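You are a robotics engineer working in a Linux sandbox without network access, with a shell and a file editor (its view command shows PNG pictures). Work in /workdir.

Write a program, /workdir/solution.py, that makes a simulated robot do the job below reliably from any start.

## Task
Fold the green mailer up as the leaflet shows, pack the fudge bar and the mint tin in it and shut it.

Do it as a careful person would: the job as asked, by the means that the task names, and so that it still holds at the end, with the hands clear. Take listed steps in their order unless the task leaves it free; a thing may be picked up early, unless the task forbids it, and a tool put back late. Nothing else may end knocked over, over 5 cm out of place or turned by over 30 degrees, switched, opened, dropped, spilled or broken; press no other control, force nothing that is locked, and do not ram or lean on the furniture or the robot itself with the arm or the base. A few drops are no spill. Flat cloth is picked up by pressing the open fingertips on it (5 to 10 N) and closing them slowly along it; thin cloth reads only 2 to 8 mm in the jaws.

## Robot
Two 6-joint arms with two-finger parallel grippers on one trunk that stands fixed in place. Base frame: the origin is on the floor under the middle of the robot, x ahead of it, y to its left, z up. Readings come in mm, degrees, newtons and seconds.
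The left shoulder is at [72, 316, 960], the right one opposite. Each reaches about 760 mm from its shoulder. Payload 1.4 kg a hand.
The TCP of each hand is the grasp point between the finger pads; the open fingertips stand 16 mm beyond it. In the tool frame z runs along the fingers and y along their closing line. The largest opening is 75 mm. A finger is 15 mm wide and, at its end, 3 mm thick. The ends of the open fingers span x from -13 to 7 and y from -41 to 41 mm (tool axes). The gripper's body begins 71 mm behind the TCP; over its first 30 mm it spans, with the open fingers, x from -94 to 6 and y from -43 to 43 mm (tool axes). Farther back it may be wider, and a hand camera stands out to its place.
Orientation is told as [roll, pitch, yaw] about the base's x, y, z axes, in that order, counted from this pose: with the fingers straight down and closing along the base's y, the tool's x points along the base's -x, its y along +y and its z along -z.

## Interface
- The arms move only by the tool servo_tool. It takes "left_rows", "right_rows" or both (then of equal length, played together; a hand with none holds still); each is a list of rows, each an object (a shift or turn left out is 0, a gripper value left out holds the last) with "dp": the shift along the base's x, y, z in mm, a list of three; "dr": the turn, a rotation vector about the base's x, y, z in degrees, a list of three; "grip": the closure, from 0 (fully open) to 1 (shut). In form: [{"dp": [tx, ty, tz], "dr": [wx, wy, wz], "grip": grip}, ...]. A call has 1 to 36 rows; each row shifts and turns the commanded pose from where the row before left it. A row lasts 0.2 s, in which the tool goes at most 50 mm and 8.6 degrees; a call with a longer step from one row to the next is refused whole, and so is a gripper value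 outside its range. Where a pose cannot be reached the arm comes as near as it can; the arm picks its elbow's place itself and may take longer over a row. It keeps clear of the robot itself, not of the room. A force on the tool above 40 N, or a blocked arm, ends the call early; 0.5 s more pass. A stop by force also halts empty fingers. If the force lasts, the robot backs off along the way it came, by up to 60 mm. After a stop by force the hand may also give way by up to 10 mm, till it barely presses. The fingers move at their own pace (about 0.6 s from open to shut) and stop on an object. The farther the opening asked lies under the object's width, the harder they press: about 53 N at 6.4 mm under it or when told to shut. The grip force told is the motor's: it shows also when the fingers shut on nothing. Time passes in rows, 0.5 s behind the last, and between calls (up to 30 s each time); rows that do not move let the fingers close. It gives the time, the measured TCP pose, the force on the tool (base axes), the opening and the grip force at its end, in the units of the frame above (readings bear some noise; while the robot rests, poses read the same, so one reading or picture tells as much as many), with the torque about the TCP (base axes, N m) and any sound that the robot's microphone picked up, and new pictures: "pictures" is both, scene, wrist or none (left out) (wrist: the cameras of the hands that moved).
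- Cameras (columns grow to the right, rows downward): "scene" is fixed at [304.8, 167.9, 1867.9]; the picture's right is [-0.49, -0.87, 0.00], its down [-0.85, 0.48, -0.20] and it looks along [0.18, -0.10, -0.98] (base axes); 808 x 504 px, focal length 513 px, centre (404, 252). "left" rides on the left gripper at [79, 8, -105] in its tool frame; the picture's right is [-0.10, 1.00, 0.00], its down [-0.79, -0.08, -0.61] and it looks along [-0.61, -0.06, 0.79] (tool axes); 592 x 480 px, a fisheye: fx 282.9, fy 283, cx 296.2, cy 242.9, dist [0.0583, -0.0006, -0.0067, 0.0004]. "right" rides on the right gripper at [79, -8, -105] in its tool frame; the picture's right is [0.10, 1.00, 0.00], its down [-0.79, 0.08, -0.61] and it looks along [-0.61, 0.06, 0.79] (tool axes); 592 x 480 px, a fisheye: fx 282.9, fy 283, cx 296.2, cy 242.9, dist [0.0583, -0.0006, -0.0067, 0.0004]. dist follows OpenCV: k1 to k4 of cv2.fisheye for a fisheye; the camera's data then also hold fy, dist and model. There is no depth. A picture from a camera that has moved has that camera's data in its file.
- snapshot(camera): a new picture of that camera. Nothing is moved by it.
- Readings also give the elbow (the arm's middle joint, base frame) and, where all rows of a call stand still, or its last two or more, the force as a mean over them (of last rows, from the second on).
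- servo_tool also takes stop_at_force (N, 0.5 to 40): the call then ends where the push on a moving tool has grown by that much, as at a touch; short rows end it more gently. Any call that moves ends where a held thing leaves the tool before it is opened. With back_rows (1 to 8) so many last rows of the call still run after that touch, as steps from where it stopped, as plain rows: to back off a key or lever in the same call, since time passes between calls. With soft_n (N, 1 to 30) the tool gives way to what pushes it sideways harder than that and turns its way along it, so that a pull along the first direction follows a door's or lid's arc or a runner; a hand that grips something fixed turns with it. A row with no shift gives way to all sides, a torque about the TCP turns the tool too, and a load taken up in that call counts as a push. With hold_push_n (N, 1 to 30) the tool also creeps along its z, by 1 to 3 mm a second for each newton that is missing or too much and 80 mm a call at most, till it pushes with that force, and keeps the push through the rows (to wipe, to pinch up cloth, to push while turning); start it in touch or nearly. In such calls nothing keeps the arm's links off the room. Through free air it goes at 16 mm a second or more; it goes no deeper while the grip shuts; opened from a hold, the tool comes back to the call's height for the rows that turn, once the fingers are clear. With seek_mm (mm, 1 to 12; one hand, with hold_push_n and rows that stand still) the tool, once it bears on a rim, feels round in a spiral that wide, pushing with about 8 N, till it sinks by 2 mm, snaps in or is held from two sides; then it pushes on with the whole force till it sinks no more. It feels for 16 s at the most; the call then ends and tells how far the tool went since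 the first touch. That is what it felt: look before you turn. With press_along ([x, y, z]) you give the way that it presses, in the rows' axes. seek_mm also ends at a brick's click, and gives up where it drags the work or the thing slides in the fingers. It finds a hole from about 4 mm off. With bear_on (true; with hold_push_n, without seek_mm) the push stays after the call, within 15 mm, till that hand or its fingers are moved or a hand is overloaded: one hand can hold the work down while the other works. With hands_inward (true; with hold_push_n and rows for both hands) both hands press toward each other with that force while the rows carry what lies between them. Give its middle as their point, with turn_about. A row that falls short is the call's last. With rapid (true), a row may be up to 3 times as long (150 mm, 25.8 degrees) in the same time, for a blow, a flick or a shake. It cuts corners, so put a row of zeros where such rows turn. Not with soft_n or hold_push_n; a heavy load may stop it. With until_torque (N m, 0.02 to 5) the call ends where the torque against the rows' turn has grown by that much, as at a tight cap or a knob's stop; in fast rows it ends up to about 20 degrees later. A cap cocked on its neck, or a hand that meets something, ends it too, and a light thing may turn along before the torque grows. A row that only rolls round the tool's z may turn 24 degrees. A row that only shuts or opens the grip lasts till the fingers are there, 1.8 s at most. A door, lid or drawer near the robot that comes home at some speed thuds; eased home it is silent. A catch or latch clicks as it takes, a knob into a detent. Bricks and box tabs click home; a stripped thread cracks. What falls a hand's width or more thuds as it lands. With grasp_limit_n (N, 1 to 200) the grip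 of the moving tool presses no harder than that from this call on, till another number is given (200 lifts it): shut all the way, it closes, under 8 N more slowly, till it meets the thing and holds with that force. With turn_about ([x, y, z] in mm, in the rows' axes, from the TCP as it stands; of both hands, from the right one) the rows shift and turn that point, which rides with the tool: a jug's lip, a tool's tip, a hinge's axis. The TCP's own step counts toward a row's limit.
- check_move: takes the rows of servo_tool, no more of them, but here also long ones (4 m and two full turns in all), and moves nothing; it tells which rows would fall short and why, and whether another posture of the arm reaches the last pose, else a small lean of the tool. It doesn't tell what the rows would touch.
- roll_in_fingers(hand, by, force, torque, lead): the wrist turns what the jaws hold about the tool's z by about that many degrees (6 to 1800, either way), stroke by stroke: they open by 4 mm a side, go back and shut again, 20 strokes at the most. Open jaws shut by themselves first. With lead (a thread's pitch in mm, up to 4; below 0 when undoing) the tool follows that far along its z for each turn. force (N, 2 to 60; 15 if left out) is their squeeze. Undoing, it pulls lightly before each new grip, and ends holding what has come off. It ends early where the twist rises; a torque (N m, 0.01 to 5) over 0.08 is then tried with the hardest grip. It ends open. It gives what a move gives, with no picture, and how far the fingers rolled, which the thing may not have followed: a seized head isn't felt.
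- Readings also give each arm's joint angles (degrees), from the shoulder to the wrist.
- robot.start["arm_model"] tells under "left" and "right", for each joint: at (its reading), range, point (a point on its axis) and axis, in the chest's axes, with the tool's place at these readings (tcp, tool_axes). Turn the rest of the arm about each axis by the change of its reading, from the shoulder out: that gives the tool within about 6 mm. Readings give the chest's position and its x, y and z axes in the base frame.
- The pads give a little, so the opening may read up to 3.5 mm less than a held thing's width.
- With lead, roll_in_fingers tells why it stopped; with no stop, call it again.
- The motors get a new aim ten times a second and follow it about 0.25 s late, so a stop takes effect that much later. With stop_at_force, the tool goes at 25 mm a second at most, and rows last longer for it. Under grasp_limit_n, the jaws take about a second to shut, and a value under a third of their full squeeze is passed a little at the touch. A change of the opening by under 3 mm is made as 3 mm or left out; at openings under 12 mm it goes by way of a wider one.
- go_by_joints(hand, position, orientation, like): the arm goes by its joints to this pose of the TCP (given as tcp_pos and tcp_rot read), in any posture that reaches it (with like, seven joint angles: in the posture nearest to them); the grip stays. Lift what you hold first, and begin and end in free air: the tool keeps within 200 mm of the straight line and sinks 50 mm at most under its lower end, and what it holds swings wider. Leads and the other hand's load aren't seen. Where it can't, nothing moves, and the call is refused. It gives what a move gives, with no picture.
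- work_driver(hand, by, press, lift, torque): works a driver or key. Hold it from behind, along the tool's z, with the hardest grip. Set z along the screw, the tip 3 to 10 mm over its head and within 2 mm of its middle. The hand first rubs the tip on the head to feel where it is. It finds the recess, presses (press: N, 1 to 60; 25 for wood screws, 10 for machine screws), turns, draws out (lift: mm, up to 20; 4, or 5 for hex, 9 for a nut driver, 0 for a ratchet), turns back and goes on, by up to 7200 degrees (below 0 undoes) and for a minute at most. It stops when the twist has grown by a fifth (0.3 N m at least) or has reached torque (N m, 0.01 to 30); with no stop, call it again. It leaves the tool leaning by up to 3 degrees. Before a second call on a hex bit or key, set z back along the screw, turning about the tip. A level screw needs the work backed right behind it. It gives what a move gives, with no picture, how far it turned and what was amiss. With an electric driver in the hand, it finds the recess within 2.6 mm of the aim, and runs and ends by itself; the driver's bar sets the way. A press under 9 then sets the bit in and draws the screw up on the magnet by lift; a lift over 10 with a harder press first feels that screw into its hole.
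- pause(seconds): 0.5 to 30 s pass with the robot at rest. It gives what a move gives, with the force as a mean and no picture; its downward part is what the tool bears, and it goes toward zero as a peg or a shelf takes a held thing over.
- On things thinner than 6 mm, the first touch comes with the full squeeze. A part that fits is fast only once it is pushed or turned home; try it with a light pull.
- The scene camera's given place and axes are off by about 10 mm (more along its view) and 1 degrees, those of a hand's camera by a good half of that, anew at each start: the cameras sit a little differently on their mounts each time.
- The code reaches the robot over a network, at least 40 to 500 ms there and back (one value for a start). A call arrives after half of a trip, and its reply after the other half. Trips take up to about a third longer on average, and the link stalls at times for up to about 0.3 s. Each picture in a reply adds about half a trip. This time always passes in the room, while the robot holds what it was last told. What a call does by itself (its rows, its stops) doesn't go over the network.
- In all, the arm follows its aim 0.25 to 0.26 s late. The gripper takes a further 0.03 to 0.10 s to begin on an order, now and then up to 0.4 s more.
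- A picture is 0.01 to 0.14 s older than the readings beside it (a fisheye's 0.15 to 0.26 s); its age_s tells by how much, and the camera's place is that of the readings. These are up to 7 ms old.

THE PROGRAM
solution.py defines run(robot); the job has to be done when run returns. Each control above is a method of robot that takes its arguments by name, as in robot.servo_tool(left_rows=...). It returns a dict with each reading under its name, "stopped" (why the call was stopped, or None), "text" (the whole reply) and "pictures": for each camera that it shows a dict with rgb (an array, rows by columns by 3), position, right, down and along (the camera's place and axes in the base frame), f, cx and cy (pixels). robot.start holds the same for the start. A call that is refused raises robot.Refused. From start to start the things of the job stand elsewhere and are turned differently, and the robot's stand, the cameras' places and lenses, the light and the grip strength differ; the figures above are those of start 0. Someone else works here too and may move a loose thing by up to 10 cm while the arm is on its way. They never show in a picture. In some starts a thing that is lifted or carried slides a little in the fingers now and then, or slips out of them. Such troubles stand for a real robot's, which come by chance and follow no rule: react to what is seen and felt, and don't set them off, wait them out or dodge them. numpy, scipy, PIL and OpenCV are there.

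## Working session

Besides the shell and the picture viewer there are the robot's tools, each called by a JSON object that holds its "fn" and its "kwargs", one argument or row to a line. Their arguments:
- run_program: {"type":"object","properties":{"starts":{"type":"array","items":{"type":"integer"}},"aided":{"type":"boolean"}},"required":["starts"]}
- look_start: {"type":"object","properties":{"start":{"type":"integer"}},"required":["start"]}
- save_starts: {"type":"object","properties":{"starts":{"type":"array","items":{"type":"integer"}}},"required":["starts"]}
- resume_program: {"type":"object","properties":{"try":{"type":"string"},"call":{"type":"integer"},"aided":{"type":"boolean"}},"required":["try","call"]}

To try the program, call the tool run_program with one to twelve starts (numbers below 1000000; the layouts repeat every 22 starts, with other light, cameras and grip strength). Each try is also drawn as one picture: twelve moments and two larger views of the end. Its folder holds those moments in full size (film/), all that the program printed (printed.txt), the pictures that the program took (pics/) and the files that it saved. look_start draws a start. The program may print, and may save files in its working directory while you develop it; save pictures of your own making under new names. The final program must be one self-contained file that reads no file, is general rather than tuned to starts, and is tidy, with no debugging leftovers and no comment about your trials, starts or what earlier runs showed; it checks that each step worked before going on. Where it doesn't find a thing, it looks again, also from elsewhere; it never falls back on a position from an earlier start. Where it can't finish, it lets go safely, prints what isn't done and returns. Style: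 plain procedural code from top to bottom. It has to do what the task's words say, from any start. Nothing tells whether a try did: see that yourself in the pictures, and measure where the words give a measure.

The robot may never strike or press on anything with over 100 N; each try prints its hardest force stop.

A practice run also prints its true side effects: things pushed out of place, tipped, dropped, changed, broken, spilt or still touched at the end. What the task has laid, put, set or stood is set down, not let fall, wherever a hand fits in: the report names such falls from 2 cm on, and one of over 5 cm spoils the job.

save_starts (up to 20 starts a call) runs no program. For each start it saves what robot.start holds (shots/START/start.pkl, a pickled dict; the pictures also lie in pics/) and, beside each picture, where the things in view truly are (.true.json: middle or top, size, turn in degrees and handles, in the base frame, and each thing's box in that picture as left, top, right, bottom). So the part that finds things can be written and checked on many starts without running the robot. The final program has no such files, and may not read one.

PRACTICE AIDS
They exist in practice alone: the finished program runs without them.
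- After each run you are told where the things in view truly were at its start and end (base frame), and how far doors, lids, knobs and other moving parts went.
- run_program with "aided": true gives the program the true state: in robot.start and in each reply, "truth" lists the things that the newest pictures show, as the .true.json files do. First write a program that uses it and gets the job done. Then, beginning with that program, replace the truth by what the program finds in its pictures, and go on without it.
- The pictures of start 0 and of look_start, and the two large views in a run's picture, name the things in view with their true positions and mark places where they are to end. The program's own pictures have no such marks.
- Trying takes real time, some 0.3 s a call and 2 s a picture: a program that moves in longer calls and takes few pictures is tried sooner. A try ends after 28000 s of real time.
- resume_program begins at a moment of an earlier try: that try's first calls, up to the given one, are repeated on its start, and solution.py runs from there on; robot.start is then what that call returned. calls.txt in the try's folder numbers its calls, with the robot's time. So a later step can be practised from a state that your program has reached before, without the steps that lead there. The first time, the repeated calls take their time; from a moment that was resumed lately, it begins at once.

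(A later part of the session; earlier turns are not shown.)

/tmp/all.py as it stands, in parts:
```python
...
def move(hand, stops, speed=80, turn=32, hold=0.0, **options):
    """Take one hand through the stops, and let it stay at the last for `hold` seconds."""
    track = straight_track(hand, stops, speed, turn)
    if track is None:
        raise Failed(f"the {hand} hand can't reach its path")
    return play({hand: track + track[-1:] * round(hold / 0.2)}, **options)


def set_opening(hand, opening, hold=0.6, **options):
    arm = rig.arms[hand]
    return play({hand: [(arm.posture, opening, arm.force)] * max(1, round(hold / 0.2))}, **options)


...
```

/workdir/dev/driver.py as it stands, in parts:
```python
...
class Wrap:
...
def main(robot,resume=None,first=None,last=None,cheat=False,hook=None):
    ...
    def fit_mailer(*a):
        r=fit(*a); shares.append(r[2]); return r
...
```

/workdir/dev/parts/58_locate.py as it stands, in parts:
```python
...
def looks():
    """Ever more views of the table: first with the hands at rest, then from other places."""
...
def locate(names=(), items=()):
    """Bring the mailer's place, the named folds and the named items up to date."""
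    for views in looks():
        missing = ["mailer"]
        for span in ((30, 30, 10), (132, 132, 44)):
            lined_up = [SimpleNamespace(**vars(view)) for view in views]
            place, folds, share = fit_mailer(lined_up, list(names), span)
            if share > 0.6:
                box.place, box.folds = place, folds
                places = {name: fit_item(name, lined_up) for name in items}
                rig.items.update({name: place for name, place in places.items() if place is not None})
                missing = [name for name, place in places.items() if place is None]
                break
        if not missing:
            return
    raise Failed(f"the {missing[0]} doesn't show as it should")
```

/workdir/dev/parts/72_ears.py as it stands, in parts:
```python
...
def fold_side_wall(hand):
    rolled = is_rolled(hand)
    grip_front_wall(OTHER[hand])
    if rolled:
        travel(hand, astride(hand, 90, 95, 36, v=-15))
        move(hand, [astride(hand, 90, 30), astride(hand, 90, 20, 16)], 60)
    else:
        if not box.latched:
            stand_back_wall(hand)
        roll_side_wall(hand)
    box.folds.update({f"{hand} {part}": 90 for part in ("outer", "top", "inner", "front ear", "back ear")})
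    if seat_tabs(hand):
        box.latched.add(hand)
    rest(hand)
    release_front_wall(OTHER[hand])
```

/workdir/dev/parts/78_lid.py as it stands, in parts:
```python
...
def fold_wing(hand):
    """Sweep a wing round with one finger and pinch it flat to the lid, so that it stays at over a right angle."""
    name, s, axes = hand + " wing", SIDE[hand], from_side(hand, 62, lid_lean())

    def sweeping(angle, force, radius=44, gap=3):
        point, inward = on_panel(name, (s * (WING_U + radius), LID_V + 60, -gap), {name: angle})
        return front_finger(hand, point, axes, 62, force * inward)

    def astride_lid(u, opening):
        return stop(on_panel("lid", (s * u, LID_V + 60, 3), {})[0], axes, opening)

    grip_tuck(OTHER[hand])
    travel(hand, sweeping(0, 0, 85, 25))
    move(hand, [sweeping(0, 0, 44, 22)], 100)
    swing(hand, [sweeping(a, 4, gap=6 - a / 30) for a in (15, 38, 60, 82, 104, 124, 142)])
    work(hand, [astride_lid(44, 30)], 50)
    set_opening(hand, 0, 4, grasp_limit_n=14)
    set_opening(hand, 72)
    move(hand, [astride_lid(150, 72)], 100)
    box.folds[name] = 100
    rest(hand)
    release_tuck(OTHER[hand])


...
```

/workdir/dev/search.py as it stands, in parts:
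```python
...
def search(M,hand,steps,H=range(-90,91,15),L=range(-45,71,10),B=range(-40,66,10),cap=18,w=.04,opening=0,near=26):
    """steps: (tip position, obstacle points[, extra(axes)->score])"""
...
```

```bash
cd /workdir; python3 - <<'EOF'
p='dev/parts/78_lid.py'; s=open(p).read()
s=s.replace('''    set_opening(hand, 72)
    move(hand, [astride_lid(150, 72)], 100)
''','''    move(hand, [astride_lid(48, 44)], 40, hold=0.4)
    move(hand, [sweeping(a, 0) for a in (130, 110, 90, 65)] + [sweeping(40, 0, 85)], 80)
''')
open(p,'w').write(s)
p='dev/parts/72_ears.py'; s=open(p).read()
s=s.replace('''        box.latched.add(hand)
''','''        box.latched.add(hand)
        box.folds.update(front=90, back=90)
''')
open(p,'w').write(s)
p='dev/parts/58_locate.py'; s=open(p).read()
s=s.replace('''    for views in looks():
        missing = ["mailer"]''','''    names = [name for name in names if not (box.latched and name in ("front", "back"))]
    for views in looks():
        missing = ["mailer"]''').replace("fit_mailer(lined_up, list(names), span)","fit_mailer(lined_up, names, span)")
open(p,'w').write(s)
EOF
OMP_NUM_THREADS=1 python3 dev/dryjob.py : 7 14
cat > solution.py <<'EOF'
import sys; sys.path.insert(0,'/workdir/dev')
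import driver
def run(robot):
    driver.main(robot)
EOF
cat > dev/brief.py <<'EOF'
"""one line per step attempt of the given runs"""
import sys,re,glob
for d in sys.argv[1:]:
    out=[]; cur=None
    for l in open(d+'/log.txt'):
        if l.startswith('-- '): cur=l.split()[1]
        elif ' LOCATE ' in l:
            m=re.search(r'n=(\d+).*?err (\S+)(.*) share (\S+)(.*)',l) or re.search(r'n=(\d+) cpu\d+ (\S+)(.*) share (\S+)(.*)',l)
            folds=' '.join(f for f in re.findall(r'\b\w+=-?\d+(?:/-?\d+)?',m[3]) if cur in('6','7') and f[0] in'FB' or cur in('9','10') and f[0]==('l' if cur=='9' else 'r') or cur=='10' and f[0] in'FB' or cur in('11','12') and f[0] in'lr' or cur in('15','16') and f[1]=='w' or cur in('17','18') or cur=='5' and f[0]=='F')
            try: e=max(abs(float(x)) for x in m[2].split(',')[:2])
            except ValueError: e=0
            out.append('[%s%s%s%s%s%s]'%(cur,' '+folds if folds else '',' n'+m[1] if m[1]!='3' else '',' e%.0f'%e if 4<e<100 else '',' s'+m[4] if float(m[4].split(',')[0])<.75 else '',m[5].rstrip()))
        elif l.startswith(('PRINT','END','Traceback')) or 'Error' in l: out.append('\n   '+l.strip()[:150 if l.startswith('END') else 110]+'\n  ')
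    print(d,' '.join(out))
EOF
```

```text
7 near340 far715 -590..510 0:j28/g97 ->[402, 440, 0] 1:j25/g97 ->[402, -440, 0] 2:j22/g96 2:j22/g87 5:j13/g71 6:j20/g61 7:j21/g4 8:j19/g67 9:j20/g39 10:j20/g39 11:j20/g26 12:j20/g26 13:j30/g78 14:j30/g78 15:j20/g49 16:j20/g49 17:j7/g71 18:j22/g91
14 near181 far670 -585..525 0:j26/g46 ->[350, 440, 0] 1:j25/g45 ->[350, -440, 0] 2:j22/g27 2:j24/g46 5:j23/g47 6:j20/g35 7:j15/g11 8:j18/g5 9:j20/g24 10:j20/g24 11:j20/g26 12:j20/g26 13:j24/g26 14:j23/g26 15:j20/g49 16:j20/g49 17:j4/g61 18:j22/g81
```

{"fn": "run_program", "kwargs": {
  "starts": [1,7,9,14,16],
  "aided": true
}}

```text
start 1: the program ran to its end; ended at 590 s after 333 calls; force stops 0; side effects: none; picture: runs/058_start1/film.png
truly, at the start (base frame, mm): green mailer middle [363.0, 119.0, 741.0], turned -176.0 degrees; fudge bar middle [277.0, 330.0, 749.0], turned 164.0 degrees; green mailer inside top [363.0, 115.0, 743.0], turned -176.0 degrees; mint tin middle [360.0, -280.0, 749.0], turned -88.0 degrees; green mailer front wall middle [357.0, 206.0, 741.0], turned to 0.0 degrees (shut 90.0, open 0.0); green mailer right front ear middle [243.0, 198.0, 741.0], turned to -0.0 degrees (shut 90.0, open 0.0); green mailer right lid wing middle [270.0, -63.0, 741.0], turned to 0.0 degrees (shut 90.0, open 0.0); green mailer right back ear middle [254.0, 25.0, 741.0], turned to 0.0 degrees (shut 90.0, open 0.0); green mailer right outer wall middle [238.0, 110.0, 741.0], turned to -0.0 degrees (shut 90.0, open 0.0); green mailer left front ear middle [472.0, 213.0, 741.0], turned to -0.0 degrees (shut 90.0, open 0.0); green mailer lid middle [375.0, -55.0, 741.0], turned to -0.0 degrees (shut 90.0, open 0.0); green mailer back wall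 middle [369.0, 31.0, 741.0], turned to -0.0 degrees (shut 90.0, open 0.0); green mailer right wall top middle [204.0, 108.0, 741.0], turned to -0.0 degrees (shut 90.0, open 0.0); green mailer left outer wall middle [488.0, 128.0, 741.0], turned to -0.0 degrees (shut 90.0, open 0.0); green mailer tuck flap middle [381.0, -138.0, 741.0], turned to -0.0 degrees (shut 90.0, open 0.0); green mailer right inner wall middle [169.0, 106.0, 741.0], turned to -0.0 degrees (shut 90.0, open 0.0)
truly, at the end (base frame, mm): green mailer middle [407.0, 0.0, 741.0], turned -90.0 degrees; fudge bar middle [353.0, 435.0, 749.0], turned 180.0 degrees; green mailer inside top [411.0, 0.0, 743.0], turned -90.0 degrees; mint tin middle [352.0, -439.0, 749.0], turned 180.0 degrees; green mailer left inner wall middle [408.0, 194.0, 742.0], turned to -0.0 degrees (shut 90.0, open 0.0); green mailer right inner wall middle [406.0, -149.0, 789.0], turned to 57.4 degrees (shut 90.0, open 0.0); green mailer right wall top middle [406.0, -157.0, 757.0], turned to 40.1 degrees (shut 90.0, open 0.0); green mailer left wall top middle [408.0, 160.0, 742.0], turned to -0.0 degrees (shut 90.0, open 0.0); green mailer left lid wing middle [468.0, 105.0, 860.0], turned to 0.1 degrees (shut 90.0, open 0.0); green mailer right lid wing middle [466.0, -106.0, 860.0], turned to 1.4 degrees (shut 90.0, open 0.0); green mailer left front ear middle [371.0, 88.0, 775.0], turned to 94.0 degrees (shut 90.0, open 0.0); green mailer left outer wall middle [408.0, 125.0, 742.0], turned to 0.2 degrees (shut 90.0, open 0.0); green mailer right front ear middle [370.0, -89.0, 775.0], turned to 91.5 degrees (shut 90.0, open 0.0); green mailer right outer wall middle [407.0, -124.0, 748.0], turned to 12.0 degrees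 (shut 90.0, open 0.0); green mailer left back ear middle [440.0, 88.0, 772.0], turned to 93.9 degrees (shut 90.0, open 0.0); green mailer right back ear middle [439.0, -91.0, 772.0], turned to 87.6 degrees (shut 90.0, open 0.0)
truly, parts that move: green mailer front wall turns from 90 (shut) to 0 (open) degrees: 0 at the start, 0 to 139.9 on the way, 81.2 at the end; green mailer right front ear turns from 90 (shut) to 0 (open) degrees: -0 at the start, -10.4 to 163.9 on the way, 91.5 at the end; green mailer right lid wing turns from 90 (shut) to 0 (open) degrees: 0 at the start, 0 to 5.7 on the way, 1.4 at the end; green mailer right back ear turns from 90 (shut) to 0 (open) degrees: 0 at the start, -31.1 to 153 on the way, 87.6 at the end; green mailer right outer wall turns from 90 (shut) to 0 (open) degrees: -0 at the start, -0 to 90.4 on the way, 12 at the end; green mailer left front ear turns from 90 (shut) to 0 (open) degrees: -0 at the start, -10.4 to 163.8 on the way, 94 at the end; green mailer lid turns from 90 (shut) to 0 (open) degrees: -0 at the start, -0.9 to 10.6 on the way, 0.5 at the end; green mailer back wall turns from 90 (shut) to 0 (open) degrees: -0 at the start, -0 to 149.1 on the way, 88.1 at the end
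Stopped: rolling the right wall in didn't work. Not done: rolling the right wall in, rolling the left wall in, packing the fudge bar, packing the mint tin, folding the right wing, folding the left wing, folding the tuck, shutting the lid

start 7: the program ran to its end; ended at 775 s after 386 calls; force stops 0; side effects: none; picture: runs/058_start7/film.png
truly, at the start (base frame, mm): green mailer middle [488.0, -33.0, 741.0], turned -56.0 degrees; fudge bar middle [431.0, 329.0, 749.0], turned -3.0 degrees; green mailer inside top [491.0, -31.0, 743.0], turned -56.0 degrees; mint tin middle [452.0, -339.0, 749.0], turned 124.0 degrees; green mailer front wall middle [414.0, -82.0, 741.0], turned to 0.0 degrees (shut 90.0, open 0.0); green mailer left inner wall middle [380.0, 129.0, 741.0], turned to 0.0 degrees (shut 90.0, open 0.0); green mailer left wall top middle [399.0, 100.0, 741.0], turned to 0.0 degrees (shut 90.0, open 0.0); green mailer left front ear middle [352.0, 15.0, 741.0], turned to -0.0 degrees (shut 90.0, open 0.0); green mailer left outer wall middle [418.0, 71.0, 741.0], turned to -0.0 degrees (shut 90.0, open 0.0); green mailer right front ear middle [479.0, -177.0, 741.0], turned to -0.0 degrees (shut 90.0, open 0.0); green mailer left back ear middle [496.0, 111.0, 741.0], turned to 0.0 degrees (shut 90.0, open 0.0); green mailer right outer wall middle [557.0, -137.0, 741.0], turned to -0.0 degrees (shut 90.0, open 0.0); green mailer right wall top middle [576.0, -166.0, 741.0], turned to 0.0 degrees (shut 90.0, open 0.0); green mailer back wall middle [561.0, 16.0, 741.0], turned to -0.0 degrees (shut 90.0, open 0.0); green mailer left lid wing middle [575.0, 151.0, 741.0], turned to 0.0 degrees (shut 90.0, open 0.0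); green mailer right inner wall middle [595.0, -195.0, 741.0], turned to 0.0 degrees (shut 90.0, open 0.0)
truly, at the end (base frame, mm): green mailer middle [413.0, 2.0, 741.0], turned -92.0 degrees; fudge bar middle [402.0, 431.0, 749.0], turned 0.0 degrees; green mailer inside top [417.0, 2.0, 743.0], turned -92.0 degrees; mint tin middle [398.0, -438.0, 749.0], turned 180.0 degrees; green mailer left inner wall middle [417.0, 150.0, 791.0], turned to 53.2 degrees (shut 90.0, open 0.0); green mailer left wall top middle [417.0, 159.0, 759.0], turned to 44.0 degrees (shut 90.0, open 0.0); green mailer right lid wing middle [464.0, -105.0, 860.0], turned to 1.2 degrees (shut 90.0, open 0.0); green mailer left lid wing middle [471.0, 106.0, 860.0], turned to 0.1 degrees (shut 90.0, open 0.0); green mailer right wall top middle [410.0, -88.0, 805.0], turned to 87.7 degrees (shut 90.0, open 0.0); green mailer left front ear middle [384.0, 92.0, 772.0], turned to 92.3 degrees (shut 90.0, open 0.0); green mailer left outer wall middle [416.0, 126.0, 749.0], turned to 13.1 degrees (shut 90.0, open 0.0); green mailer right outer wall middle [410.0, -91.0, 773.0], turned to 89.6 degrees (shut 90.0, open 0.0); green mailer right inner wall middle [410.0, -84.0, 774.0], turned to 91.7 degrees (shut 90.0, open 0.0); green mailer left back ear middle [446.0, 92.0, 771.0], turned to 88.5 degrees (shut 90.0, open 0.0); green mailer tuck flap middle [466.0, 1.0, 942.0], turned to 1.1 degrees (shut 90.0, open 0.0); green mailer front wall middle [356.0, 4.0, 773.0], turned to 90.3 degrees (shut 90.0, open 0.0)
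truly, parts that move: green mailer front wall turns from 90 (shut) to 0 (open) degrees: 0 at the start, 0 to 138.9 on the way, 90.3 at the end; green mailer left inner wall turns from 90 (shut) to 0 (open) degrees: 0 at the start, 0 to 104.3 on the way, 53.2 at the end; green mailer left wall top turns from 90 (shut) to 0 (open) degrees: 0 at the start, 0 to 98 on the way, 44 at the end; green mailer left front ear turns from 90 (shut) to 0 (open) degrees: -0 at the start, -8.3 to 163.3 on the way, 92.3 at the end; green mailer left outer wall turns from 90 (shut) to 0 (open) degrees: -0 at the start, -0.1 to 90.3 on the way, 13.1 at the end; green mailer right front ear turns from 90 (shut) to 0 (open) degrees: -0 at the start, -8.3 to 166.3 on the way, 89.5 at the end; green mailer left back ear turns from 90 (shut) to 0 (open) degrees: 0 at the start, -27.8 to 154.1 on the way, 88.5 at the end; green mailer right outer wall turns from 90 (shut) to 0 (open) degrees: -0 at the start, -0 to 90.4 on the way, 89.6 at the end
Stopped: rolling the left wall in didn't work. Not done: rolling the left wall in, packing the fudge bar, packing the mint tin, folding the right wing, folding the left wing, folding the tuck, shutting the lid

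start 9: the program ran to its end; ended at 812 s after 414 calls; force stops 0; side effects: none; picture: runs/058_start9/film.png
truly, at the start (base frame, mm): green mailer middle [367.0, 81.0, 741.0], turned -103.0 degrees; fudge bar middle [523.0, 551.0, 749.0], turned 43.0 degrees; green mailer inside top [371.0, 80.0, 743.0], turned -103.0 degrees; mint tin middle [565.0, -138.0, 749.0], turned 36.0 degrees; green mailer left front ear middle [308.0, 212.0, 741.0], turned to -0.0 degrees (shut 90.0, open 0.0); chocolate mousse middle [300.0, -550.0, 769.0], turned -90.0 degrees; green mailer left wall top middle [403.0, 237.0, 741.0], turned to 0.0 degrees (shut 90.0, open 0.0); green mailer left outer wall middle [395.0, 203.0, 741.0], turned to -0.0 degrees (shut 90.0, open 0.0); green mailer left inner wall middle [410.0, 270.0, 741.0], turned to 0.0 degrees (shut 90.0, open 0.0); green mailer front wall middle [282.0, 100.0, 741.0], turned to 0.0 degrees (shut 90.0, open 0.0); pistachio mousse middle [300.0, -625.0, 769.0], turned -90.0 degrees; green mailer left back ear middle [477.0, 174.0, 741.0], turned to 0.0 degrees (shut 90.0, open 0.0); red napkin middle [491.0, -650.0, 762.0], its own corners [[414.0, -672.0, 745.0], [483.0, -744.0, 741.0], [566.0, -736.0, 772.0], [409.0, -536.0, 744.0]], 18% lying open; green mailer back wall middle [453.0, 61.0, 741.0], turned to -0.0 degrees (shut 90.0, open 0.0); raspberry mousse middle [300.0, -700.0, 769.0], turned -90.0 degrees; green mailer right front ear middle [257.0, -12.0, 741.0], turned to -0.0 degrees (shut 90.0, open 0.0)
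truly, at the end (base frame, mm): green mailer middle [407.0, 6.0, 741.0], turned -87.0 degrees; chocolate mousse middle [300.0, -550.0, 769.0], turned -90.0 degrees; green mailer left wall top middle [402.0, 96.0, 805.0], turned to 88.3 degrees (shut 90.0, open 0.0); green mailer right wall top middle [411.0, -85.0, 805.0], turned to 87.5 degrees (shut 90.0, open 0.0); green mailer left outer wall middle [402.0, 99.0, 773.0], turned to 89.6 degrees (shut 90.0, open 0.0); green mailer left inner wall middle [402.0, 92.0, 774.0], turned to 91.0 degrees (shut 90.0, open 0.0); green mailer right outer wall middle [412.0, -88.0, 773.0], turned to 89.6 degrees (shut 90.0, open 0.0); green mailer left lid wing middle [404.0, 83.0, 779.0], turned to 100.4 degrees (shut 90.0, open 0.0); green mailer right inner wall middle [411.0, -81.0, 774.0], turned to 91.8 degrees (shut 90.0, open 0.0); green mailer right lid wing middle [412.0, -72.0, 779.0], turned to 100.6 degrees (shut 90.0, open 0.0); pistachio mousse middle [300.0, -625.0, 769.0], turned -90.0 degrees; green mailer lid middle [407.0, 6.0, 802.0], turned to 91.4 degrees (shut 90.0, open 0.0); green mailer front wall middle [350.0, 3.0, 773.0], turned to 89.3 degrees (shut 90.0, open 0.0); green mailer tuck flap middle [353.0, 3.0, 772.0], turned to 88.2 degrees (shut 90.0, open 0.0); green mailer back wall middle [463.0, 8.0, 773.0], turned to 91.0 degrees (shut 90.0, open 0.0); raspberry mousse middle [300.0, -700.0, 769.0], turned -90.0 degrees
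truly, parts that move: green mailer left front ear turns from 90 (shut) to 0 (open) degrees: -0 at the start, -8.2 to 167.4 on the way, 89.8 at the end; green mailer left wall top turns from 90 (shut) to 0 (open) degrees: 0 at the start, 0 to 97.9 on the way, 88.3 at the end; green mailer left outer wall turns from 90 (shut) to 0 (open) degrees: -0 at the start, -0 to 90.4 on the way, 89.6 at the end; green mailer left inner wall turns from 90 (shut) to 0 (open) degrees: 0 at the start, 0 to 109.8 on the way, 91 at the end; green mailer front wall turns from 90 (shut) to 0 (open) degrees: 0 at the start, 0 to 138.9 on the way, 89.3 at the end; green mailer left back ear turns from 90 (shut) to 0 (open) degrees: 0 at the start, -31.6 to 153.6 on the way, 89.5 at the end; green mailer back wall turns from 90 (shut) to 0 (open) degrees: -0 at the start, -0 to 149.2 on the way, 91 at the end; green mailer right front ear turns from 90 (shut) to 0 (open) degrees: -0 at the start, -8.2 to 158.2 on the way, 89.5 at the end
The mailer is folded, packed and shut.

start 14: the program ran to its end; ended at 779 s after 355 calls; force stops 0; side effects: none; picture: runs/058_start14/film.png
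truly, at the start (base frame, mm): green mailer middle [328.0, -155.0, 741.0], turned -65.0 degrees; fudge bar middle [308.0, 233.0, 749.0], turned 3.0 degrees; green mailer inside top [332.0, -154.0, 743.0], turned -65.0 degrees; mint tin middle [522.0, -315.0, 749.0], turned 23.0 degrees; green mailer left wall top middle [261.0, -10.0, 741.0], turned to 0.0 degrees (shut 90.0, open 0.0); green mailer left inner wall middle [247.0, 21.0, 741.0], turned to 0.0 degrees (shut 90.0, open 0.0); green mailer left outer wall middle [276.0, -42.0, 741.0], turned to -0.0 degrees (shut 90.0, open 0.0); green mailer left back ear middle [359.0, -15.0, 741.0], turned to 0.0 degrees (shut 90.0, open 0.0); green mailer left front ear middle [201.0, -87.0, 741.0], turned to -0.0 degrees (shut 90.0, open 0.0); green mailer left lid wing middle [443.0, 13.0, 741.0], turned to 0.0 degrees (shut 90.0, open 0.0); green mailer right front ear middle [298.0, -296.0, 741.0], turned to -0.0 degrees (shut 90.0, open 0.0); green mailer back wall middle [408.0, -118.0, 741.0], turned to -0.0 degrees (shut 90.0, open 0.0); green mailer front wall middle [249.0, -192.0, 741.0], turned to 0.0 degrees (shut 90.0, open 0.0); green mailer right outer wall middle [381.0, -269.0, 741.0], turned to -0.0 degrees (shut 90.0, open 0.0); green mailer right wall top middle [395.0, -300.0, 741.0], turned to 0.0 degrees (shut 90.0, open 0.0); green mailer right inner wall middle [409.0, -332.0, 741.0], turned to 0.0 degrees (shut 90.0, open 0.0)
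truly, at the end (base frame, mm): green mailer middle [396.0, 0.0, 741.0], turned -89.0 degrees; fudge bar middle [353.0, 436.0, 749.0], turned 0.0 degrees; green mailer inside top [400.0, 0.0, 743.0], turned -89.0 degrees; mint tin middle [343.0, -439.0, 749.0], turned 0.0 degrees; green mailer left inner wall middle [395.0, 194.0, 742.0], turned to 0.0 degrees (shut 90.0, open 0.0); green mailer left wall top middle [395.0, 159.0, 742.0], turned to 0.0 degrees (shut 90.0, open 0.0); green mailer left lid wing middle [453.0, 105.0, 860.0], turned to 4.7 degrees (shut 90.0, open 0.0); green mailer right lid wing middle [457.0, -105.0, 860.0], turned to 1.3 degrees (shut 90.0, open 0.0); green mailer right wall top middle [397.0, -91.0, 805.0], turned to 88.1 degrees (shut 90.0, open 0.0); green mailer left front ear middle [364.0, 87.0, 772.0], turned to 95.3 degrees (shut 90.0, open 0.0); green mailer left outer wall middle [395.0, 125.0, 742.0], turned to 0.2 degrees (shut 90.0, open 0.0); green mailer right outer wall middle [397.0, -94.0, 773.0], turned to 89.6 degrees (shut 90.0, open 0.0); green mailer right inner wall middle [397.0, -87.0, 774.0], turned to 91.2 degrees (shut 90.0, open 0.0); green mailer left back ear middle [428.0, 88.0, 772.0], turned to 94.3 degrees (shut 90.0, open 0.0); green mailer right back ear middle [430.0, -90.0, 772.0], turned to 89.5 degrees (shut 90.0, open 0.0); green mailer tuck flap middle [459.0, 0.0, 942.0], turned to 0.1 degrees (shut 90.0, open 0.0)
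truly, parts that move: green mailer left wall top turns from 90 (shut) to 0 (open) degrees: 0 at the start, 0 to 0.1 on the way, 0 at the end; green mailer left inner wall turns from 90 (shut) to 0 (open) degrees: 0 at the start, 0 to 0.1 on the way, 0 at the end; green mailer left outer wall turns from 90 (shut) to 0 (open) degrees: -0 at the start, -0 to 0.8 on the way, 0.2 at the end; green mailer left back ear turns from 90 (shut) to 0 (open) degrees: 0 at the start, -42.2 to 163.8 on the way, 94.3 at the end; green mailer left front ear turns from 90 (shut) to 0 (open) degrees: -0 at the start, -12.4 to 165.6 on the way, 95.3 at the end; green mailer left lid wing turns from 90 (shut) to 0 (open) degrees: 0 at the start, -2 to 4.7 on the way, 4.7 at the end; green mailer right front ear turns from 90 (shut) to 0 (open) degrees: -0 at the start, -12.4 to 168 on the way, 89.5 at the end; green mailer back wall turns from 90 (shut) to 0 (open) degrees: -0 at the start, -0 to 152 on the way, 88.5 at the end
Stopped: rolling the right wall in didn't work. Not done: rolling the right wall in, rolling the left wall in, packing the fudge bar, packing the mint tin, folding the right wing, folding the left wing, folding the tuck, shutting the lid

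start 16: the program ran to its end; ended at 329 s after 174 calls; force stops 0; side effects: none; picture: runs/058_start16/film.png
truly, at the start (base frame, mm): green mailer middle [505.0, -84.0, 741.0], turned 6.0 degrees; fudge bar middle [380.0, 235.0, 749.0], turned -153.0 degrees; green mailer inside top [505.0, -80.0, 743.0], turned 6.0 degrees; mint tin middle [563.0, -403.0, 749.0], turned -148.0 degrees; green mailer left front ear middle [400.0, -182.0, 741.0], turned to -0.0 degrees (shut 90.0, open 0.0); green mailer left wall top middle [346.0, -101.0, 741.0], turned to -0.0 degrees (shut 90.0, open 0.0); green mailer left inner wall middle [312.0, -105.0, 741.0], turned to -0.0 degrees (shut 90.0, open 0.0); green mailer left lid wing middle [382.0, 79.0, 741.0], turned to 0.0 degrees (shut 90.0, open 0.0); green mailer left outer wall middle [381.0, -97.0, 741.0], turned to -0.0 degrees (shut 90.0, open 0.0); green mailer left back ear middle [382.0, -10.0, 741.0], turned to 0.0 degrees (shut 90.0, open 0.0); green mailer front wall middle [515.0, -171.0, 741.0], turned to 0.0 degrees (shut 90.0, open 0.0); green mailer lid middle [487.0, 90.0, 741.0], turned to -0.0 degrees (shut 90.0, open 0.0); green mailer back wall middle [496.0, 4.0, 741.0], turned to -0.0 degrees (shut 90.0, open 0.0); green mailer tuck flap middle [478.0, 172.0, 741.0], turned to -0.0 degrees (shut 90.0, open 0.0); green mailer right front ear middle [629.0, -158.0, 741.0], turned to -0.0 degrees (shut 90.0, open 0.0); green mailer right outer wall middle [630.0, -70.0, 741.0], turned to -0.0 degrees (shut 90.0, open 0.0)
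truly, at the end (base frame, mm): green mailer middle [407.0, -52.0, 741.0], turned 5.0 degrees; fudge bar middle [354.0, 432.0, 749.0], turned 180.0 degrees; green mailer inside top [407.0, -48.0, 743.0], turned 5.0 degrees; mint tin middle [563.0, -403.0, 749.0], turned -148.0 degrees; green mailer left front ear middle [297.0, -122.0, 771.0], turned to -0.9 degrees (shut 90.0, open 0.0); green mailer tuck flap middle [397.0, 69.0, 931.0], turned to 1.1 degrees (shut 90.0, open 0.0); green mailer front wall middle [412.0, -113.0, 772.0], turned to 82.9 degrees (shut 90.0, open 0.0); green mailer left lid wing middle [294.0, 34.0, 853.0], turned to 0.2 degrees (shut 90.0, open 0.0); green mailer lid middle [399.0, 43.0, 853.0], turned to 0.4 degrees (shut 90.0, open 0.0); green mailer left outer wall middle [282.0, -63.0, 742.0], turned to 0.0 degrees (shut 90.0, open 0.0); green mailer left wall top middle [248.0, -65.0, 742.0], turned to -0.0 degrees (shut 90.0, open 0.0); green mailer left inner wall middle [214.0, -68.0, 741.0], turned to -0.0 degrees (shut 90.0, open 0.0); green mailer right lid wing middle [504.0, 51.0, 853.0], turned to 0.1 degrees (shut 90.0, open 0.0); green mailer right front ear middle [527.0, -103.0, 771.0], turned to -0.9 degrees (shut 90.0, open 0.0); green mailer left back ear middle [287.0, 5.0, 770.0], turned to -0.9 degrees (shut 90.0, open 0.0); green mailer back wall middle [402.0, 14.0, 771.0], turned to 70.6 degrees (shut 90.0, open 0.0)
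truly, parts that move: green mailer left front ear turns from 90 (shut) to 0 (open) degrees: -0 at the start, -9.7 to -0 on the way, -0.9 at the end; green mailer left wall top turns from 90 (shut) to 0 (open) degrees: -0 at the start, -0 to -0 on the way, -0 at the end; green mailer left inner wall turns from 90 (shut) to 0 (open) degrees: -0 at the start, -0 to -0 on the way, -0 at the end; green mailer left lid wing turns from 90 (shut) to 0 (open) degrees: 0 at the start, 0 to 0.2 on the way, 0.2 at the end; green mailer left outer wall turns from 90 (shut) to 0 (open) degrees: -0 at the start, -0 to 0.6 on the way, 0 at the end; green mailer left back ear turns from 90 (shut) to 0 (open) degrees: 0 at the start, -8.4 to 0.1 on the way, -0.9 at the end; green mailer front wall turns from 90 (shut) to 0 (open) degrees: 0 at the start, 0 to 139.5 on the way, 82.9 at the end; green mailer lid turns from 90 (shut) to 0 (open) degrees: -0 at the start, -0 to 10.7 on the way, 0.4 at the end
Stopped: folding the front wall up didn't work. Not done: folding the front wall up, turning the mailer, folding the left ears in, folding the right ears in, rolling the right wall in, rolling the left wall in, packing the fudge bar, packing the mint tin, folding the right wing, folding the left wing, folding the tuck, shutting the lid
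```

```bash
cd /workdir; python3 dev/brief.py runs/058*
```

```text
runs/058_start1 [None] [0] [1] [2] [5 F=37/22] [6 F=22/22 B=78/78] [7 F=80/81 B=78/78] [8] [9 lbe=97/94 lfe=92/94] [10 F=84/81 B=69/68 rbe=92/88 rfe=92/94] [11 ro=92/90 ri=90/109] [11 ro=9/12 ri=13/60] [11 ro=9/12 ri=7/57] 
   PRINT Stopped: rolling the right wall in didn't work. Not done: rolling the right wall in, rolling the left wa
   
   END call 333 t=590 F=81 rfe=92 rw=1 rbe=88 ro=12 lfe=94 L=0 B=88 rt=40 lo=0 T=1 ri=57 lw=0 lt=-0 lbe=94 li=-0
  
runs/058_start14 [None] [0] [1] [2] [2] [2] [5 F=37/23] [6 F=22/23 B=77/78] [7 F=82/82 B=77/78] [8] [9 lbe=18/18 lfe=92/96] [9 lbe=99/94 lfe=92/96] [10 F=85/82 B=75/74 rbe=95/90 rfe=92/97] [11 ro=94/90 ri=90/91] [11 ro=93/90 ri=90/91] [11 ro=94/90 ri=90/91] 
   PRINT Stopped: rolling the right wall in didn't work. Not done: rolling the right wall in, rolling the left wa
   
   END call 355 t=777 lt=0 li=0 lo=0 lbe=94 lfe=95 lw=5 rfe=90 B=88 F=89 ro=90 rt=88 ri=91 rbe=90 rw=1 L=-0 T=0
  
runs/058_start16 [None] [0] [2 e6] [5 F=26/21 e11] [6 F=17/21 B=70/71] [7 F=62/80 B=70/71] [7 F=65/82 B=70/71] [7 F=66/83 B=70/71] 
   PRINT Stopped: folding the front wall up didn't work. Not done: folding the front wall up, turning the mailer,
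   
   END call 174 t=328 lfe=-1 lt=-0 li=-0 lw=0 lo=0 lbe=-1 F=83 L=0 B=71 T=1 rfe=-1 ro=0 rw=0 rbe=-1 rt=-0 ri=-0
  
runs/058_start7 [None] [0] [1] [2] [2] [5 F=36/23] [6 F=22/23 B=76/77] [7 F=81/80 B=76/77] [8] [9 lbe=91/88 lfe=93/94] [10 F=86/81 B=64/65 rbe=95/90 rfe=92/96] [11 ro=88/90 ri=90/92] [12 lo=47/51 li=14/61 e7] [12 lo=12/16 li=14/56] [12 lo=9/13 li=7/53] 
   PRINT Stopped: rolling the left wall in didn't work. Not done: rolling the left wall in, packing the fudge bar
   
   END call 386 t=774 F=90 li=53 lt=44 lfe=92 lo=13 rfe=90 lbe=88 ro=90 rt=88 B=91 lw=0 ri=92 rbe=90 L=0 T=1 rw=1
  
runs/058_start9 [None] [1] [2] [2] [2] [2] [5 F=36/23] [6 F=21/22 B=77/78] [7 F=84/80 B=77/78] [8] [9 lbe=92/88 lfe=92/97] [10 F=81/81 B=66/66 rbe=96/93 rfe=92/91] [11 ro=91/90 ri=97/92] [12 lo=88/90 li=90/91] [13] [14] [15 rw=104/101] [16 lw=102/100] [17 L=-0/-1 T=63/62 e4] [18 L=87/91 T=86/88] 
   PRINT The mailer is folded, packed and shut.
   
   END call 414 t=811 lfe=90 lt=88 lo=90 li=91 F=89 lbe=90 B=91 rfe=90 lw=100 ri=92 rt=88 ro=90 L=91 rbe=90 rw=101 T=88
  
```

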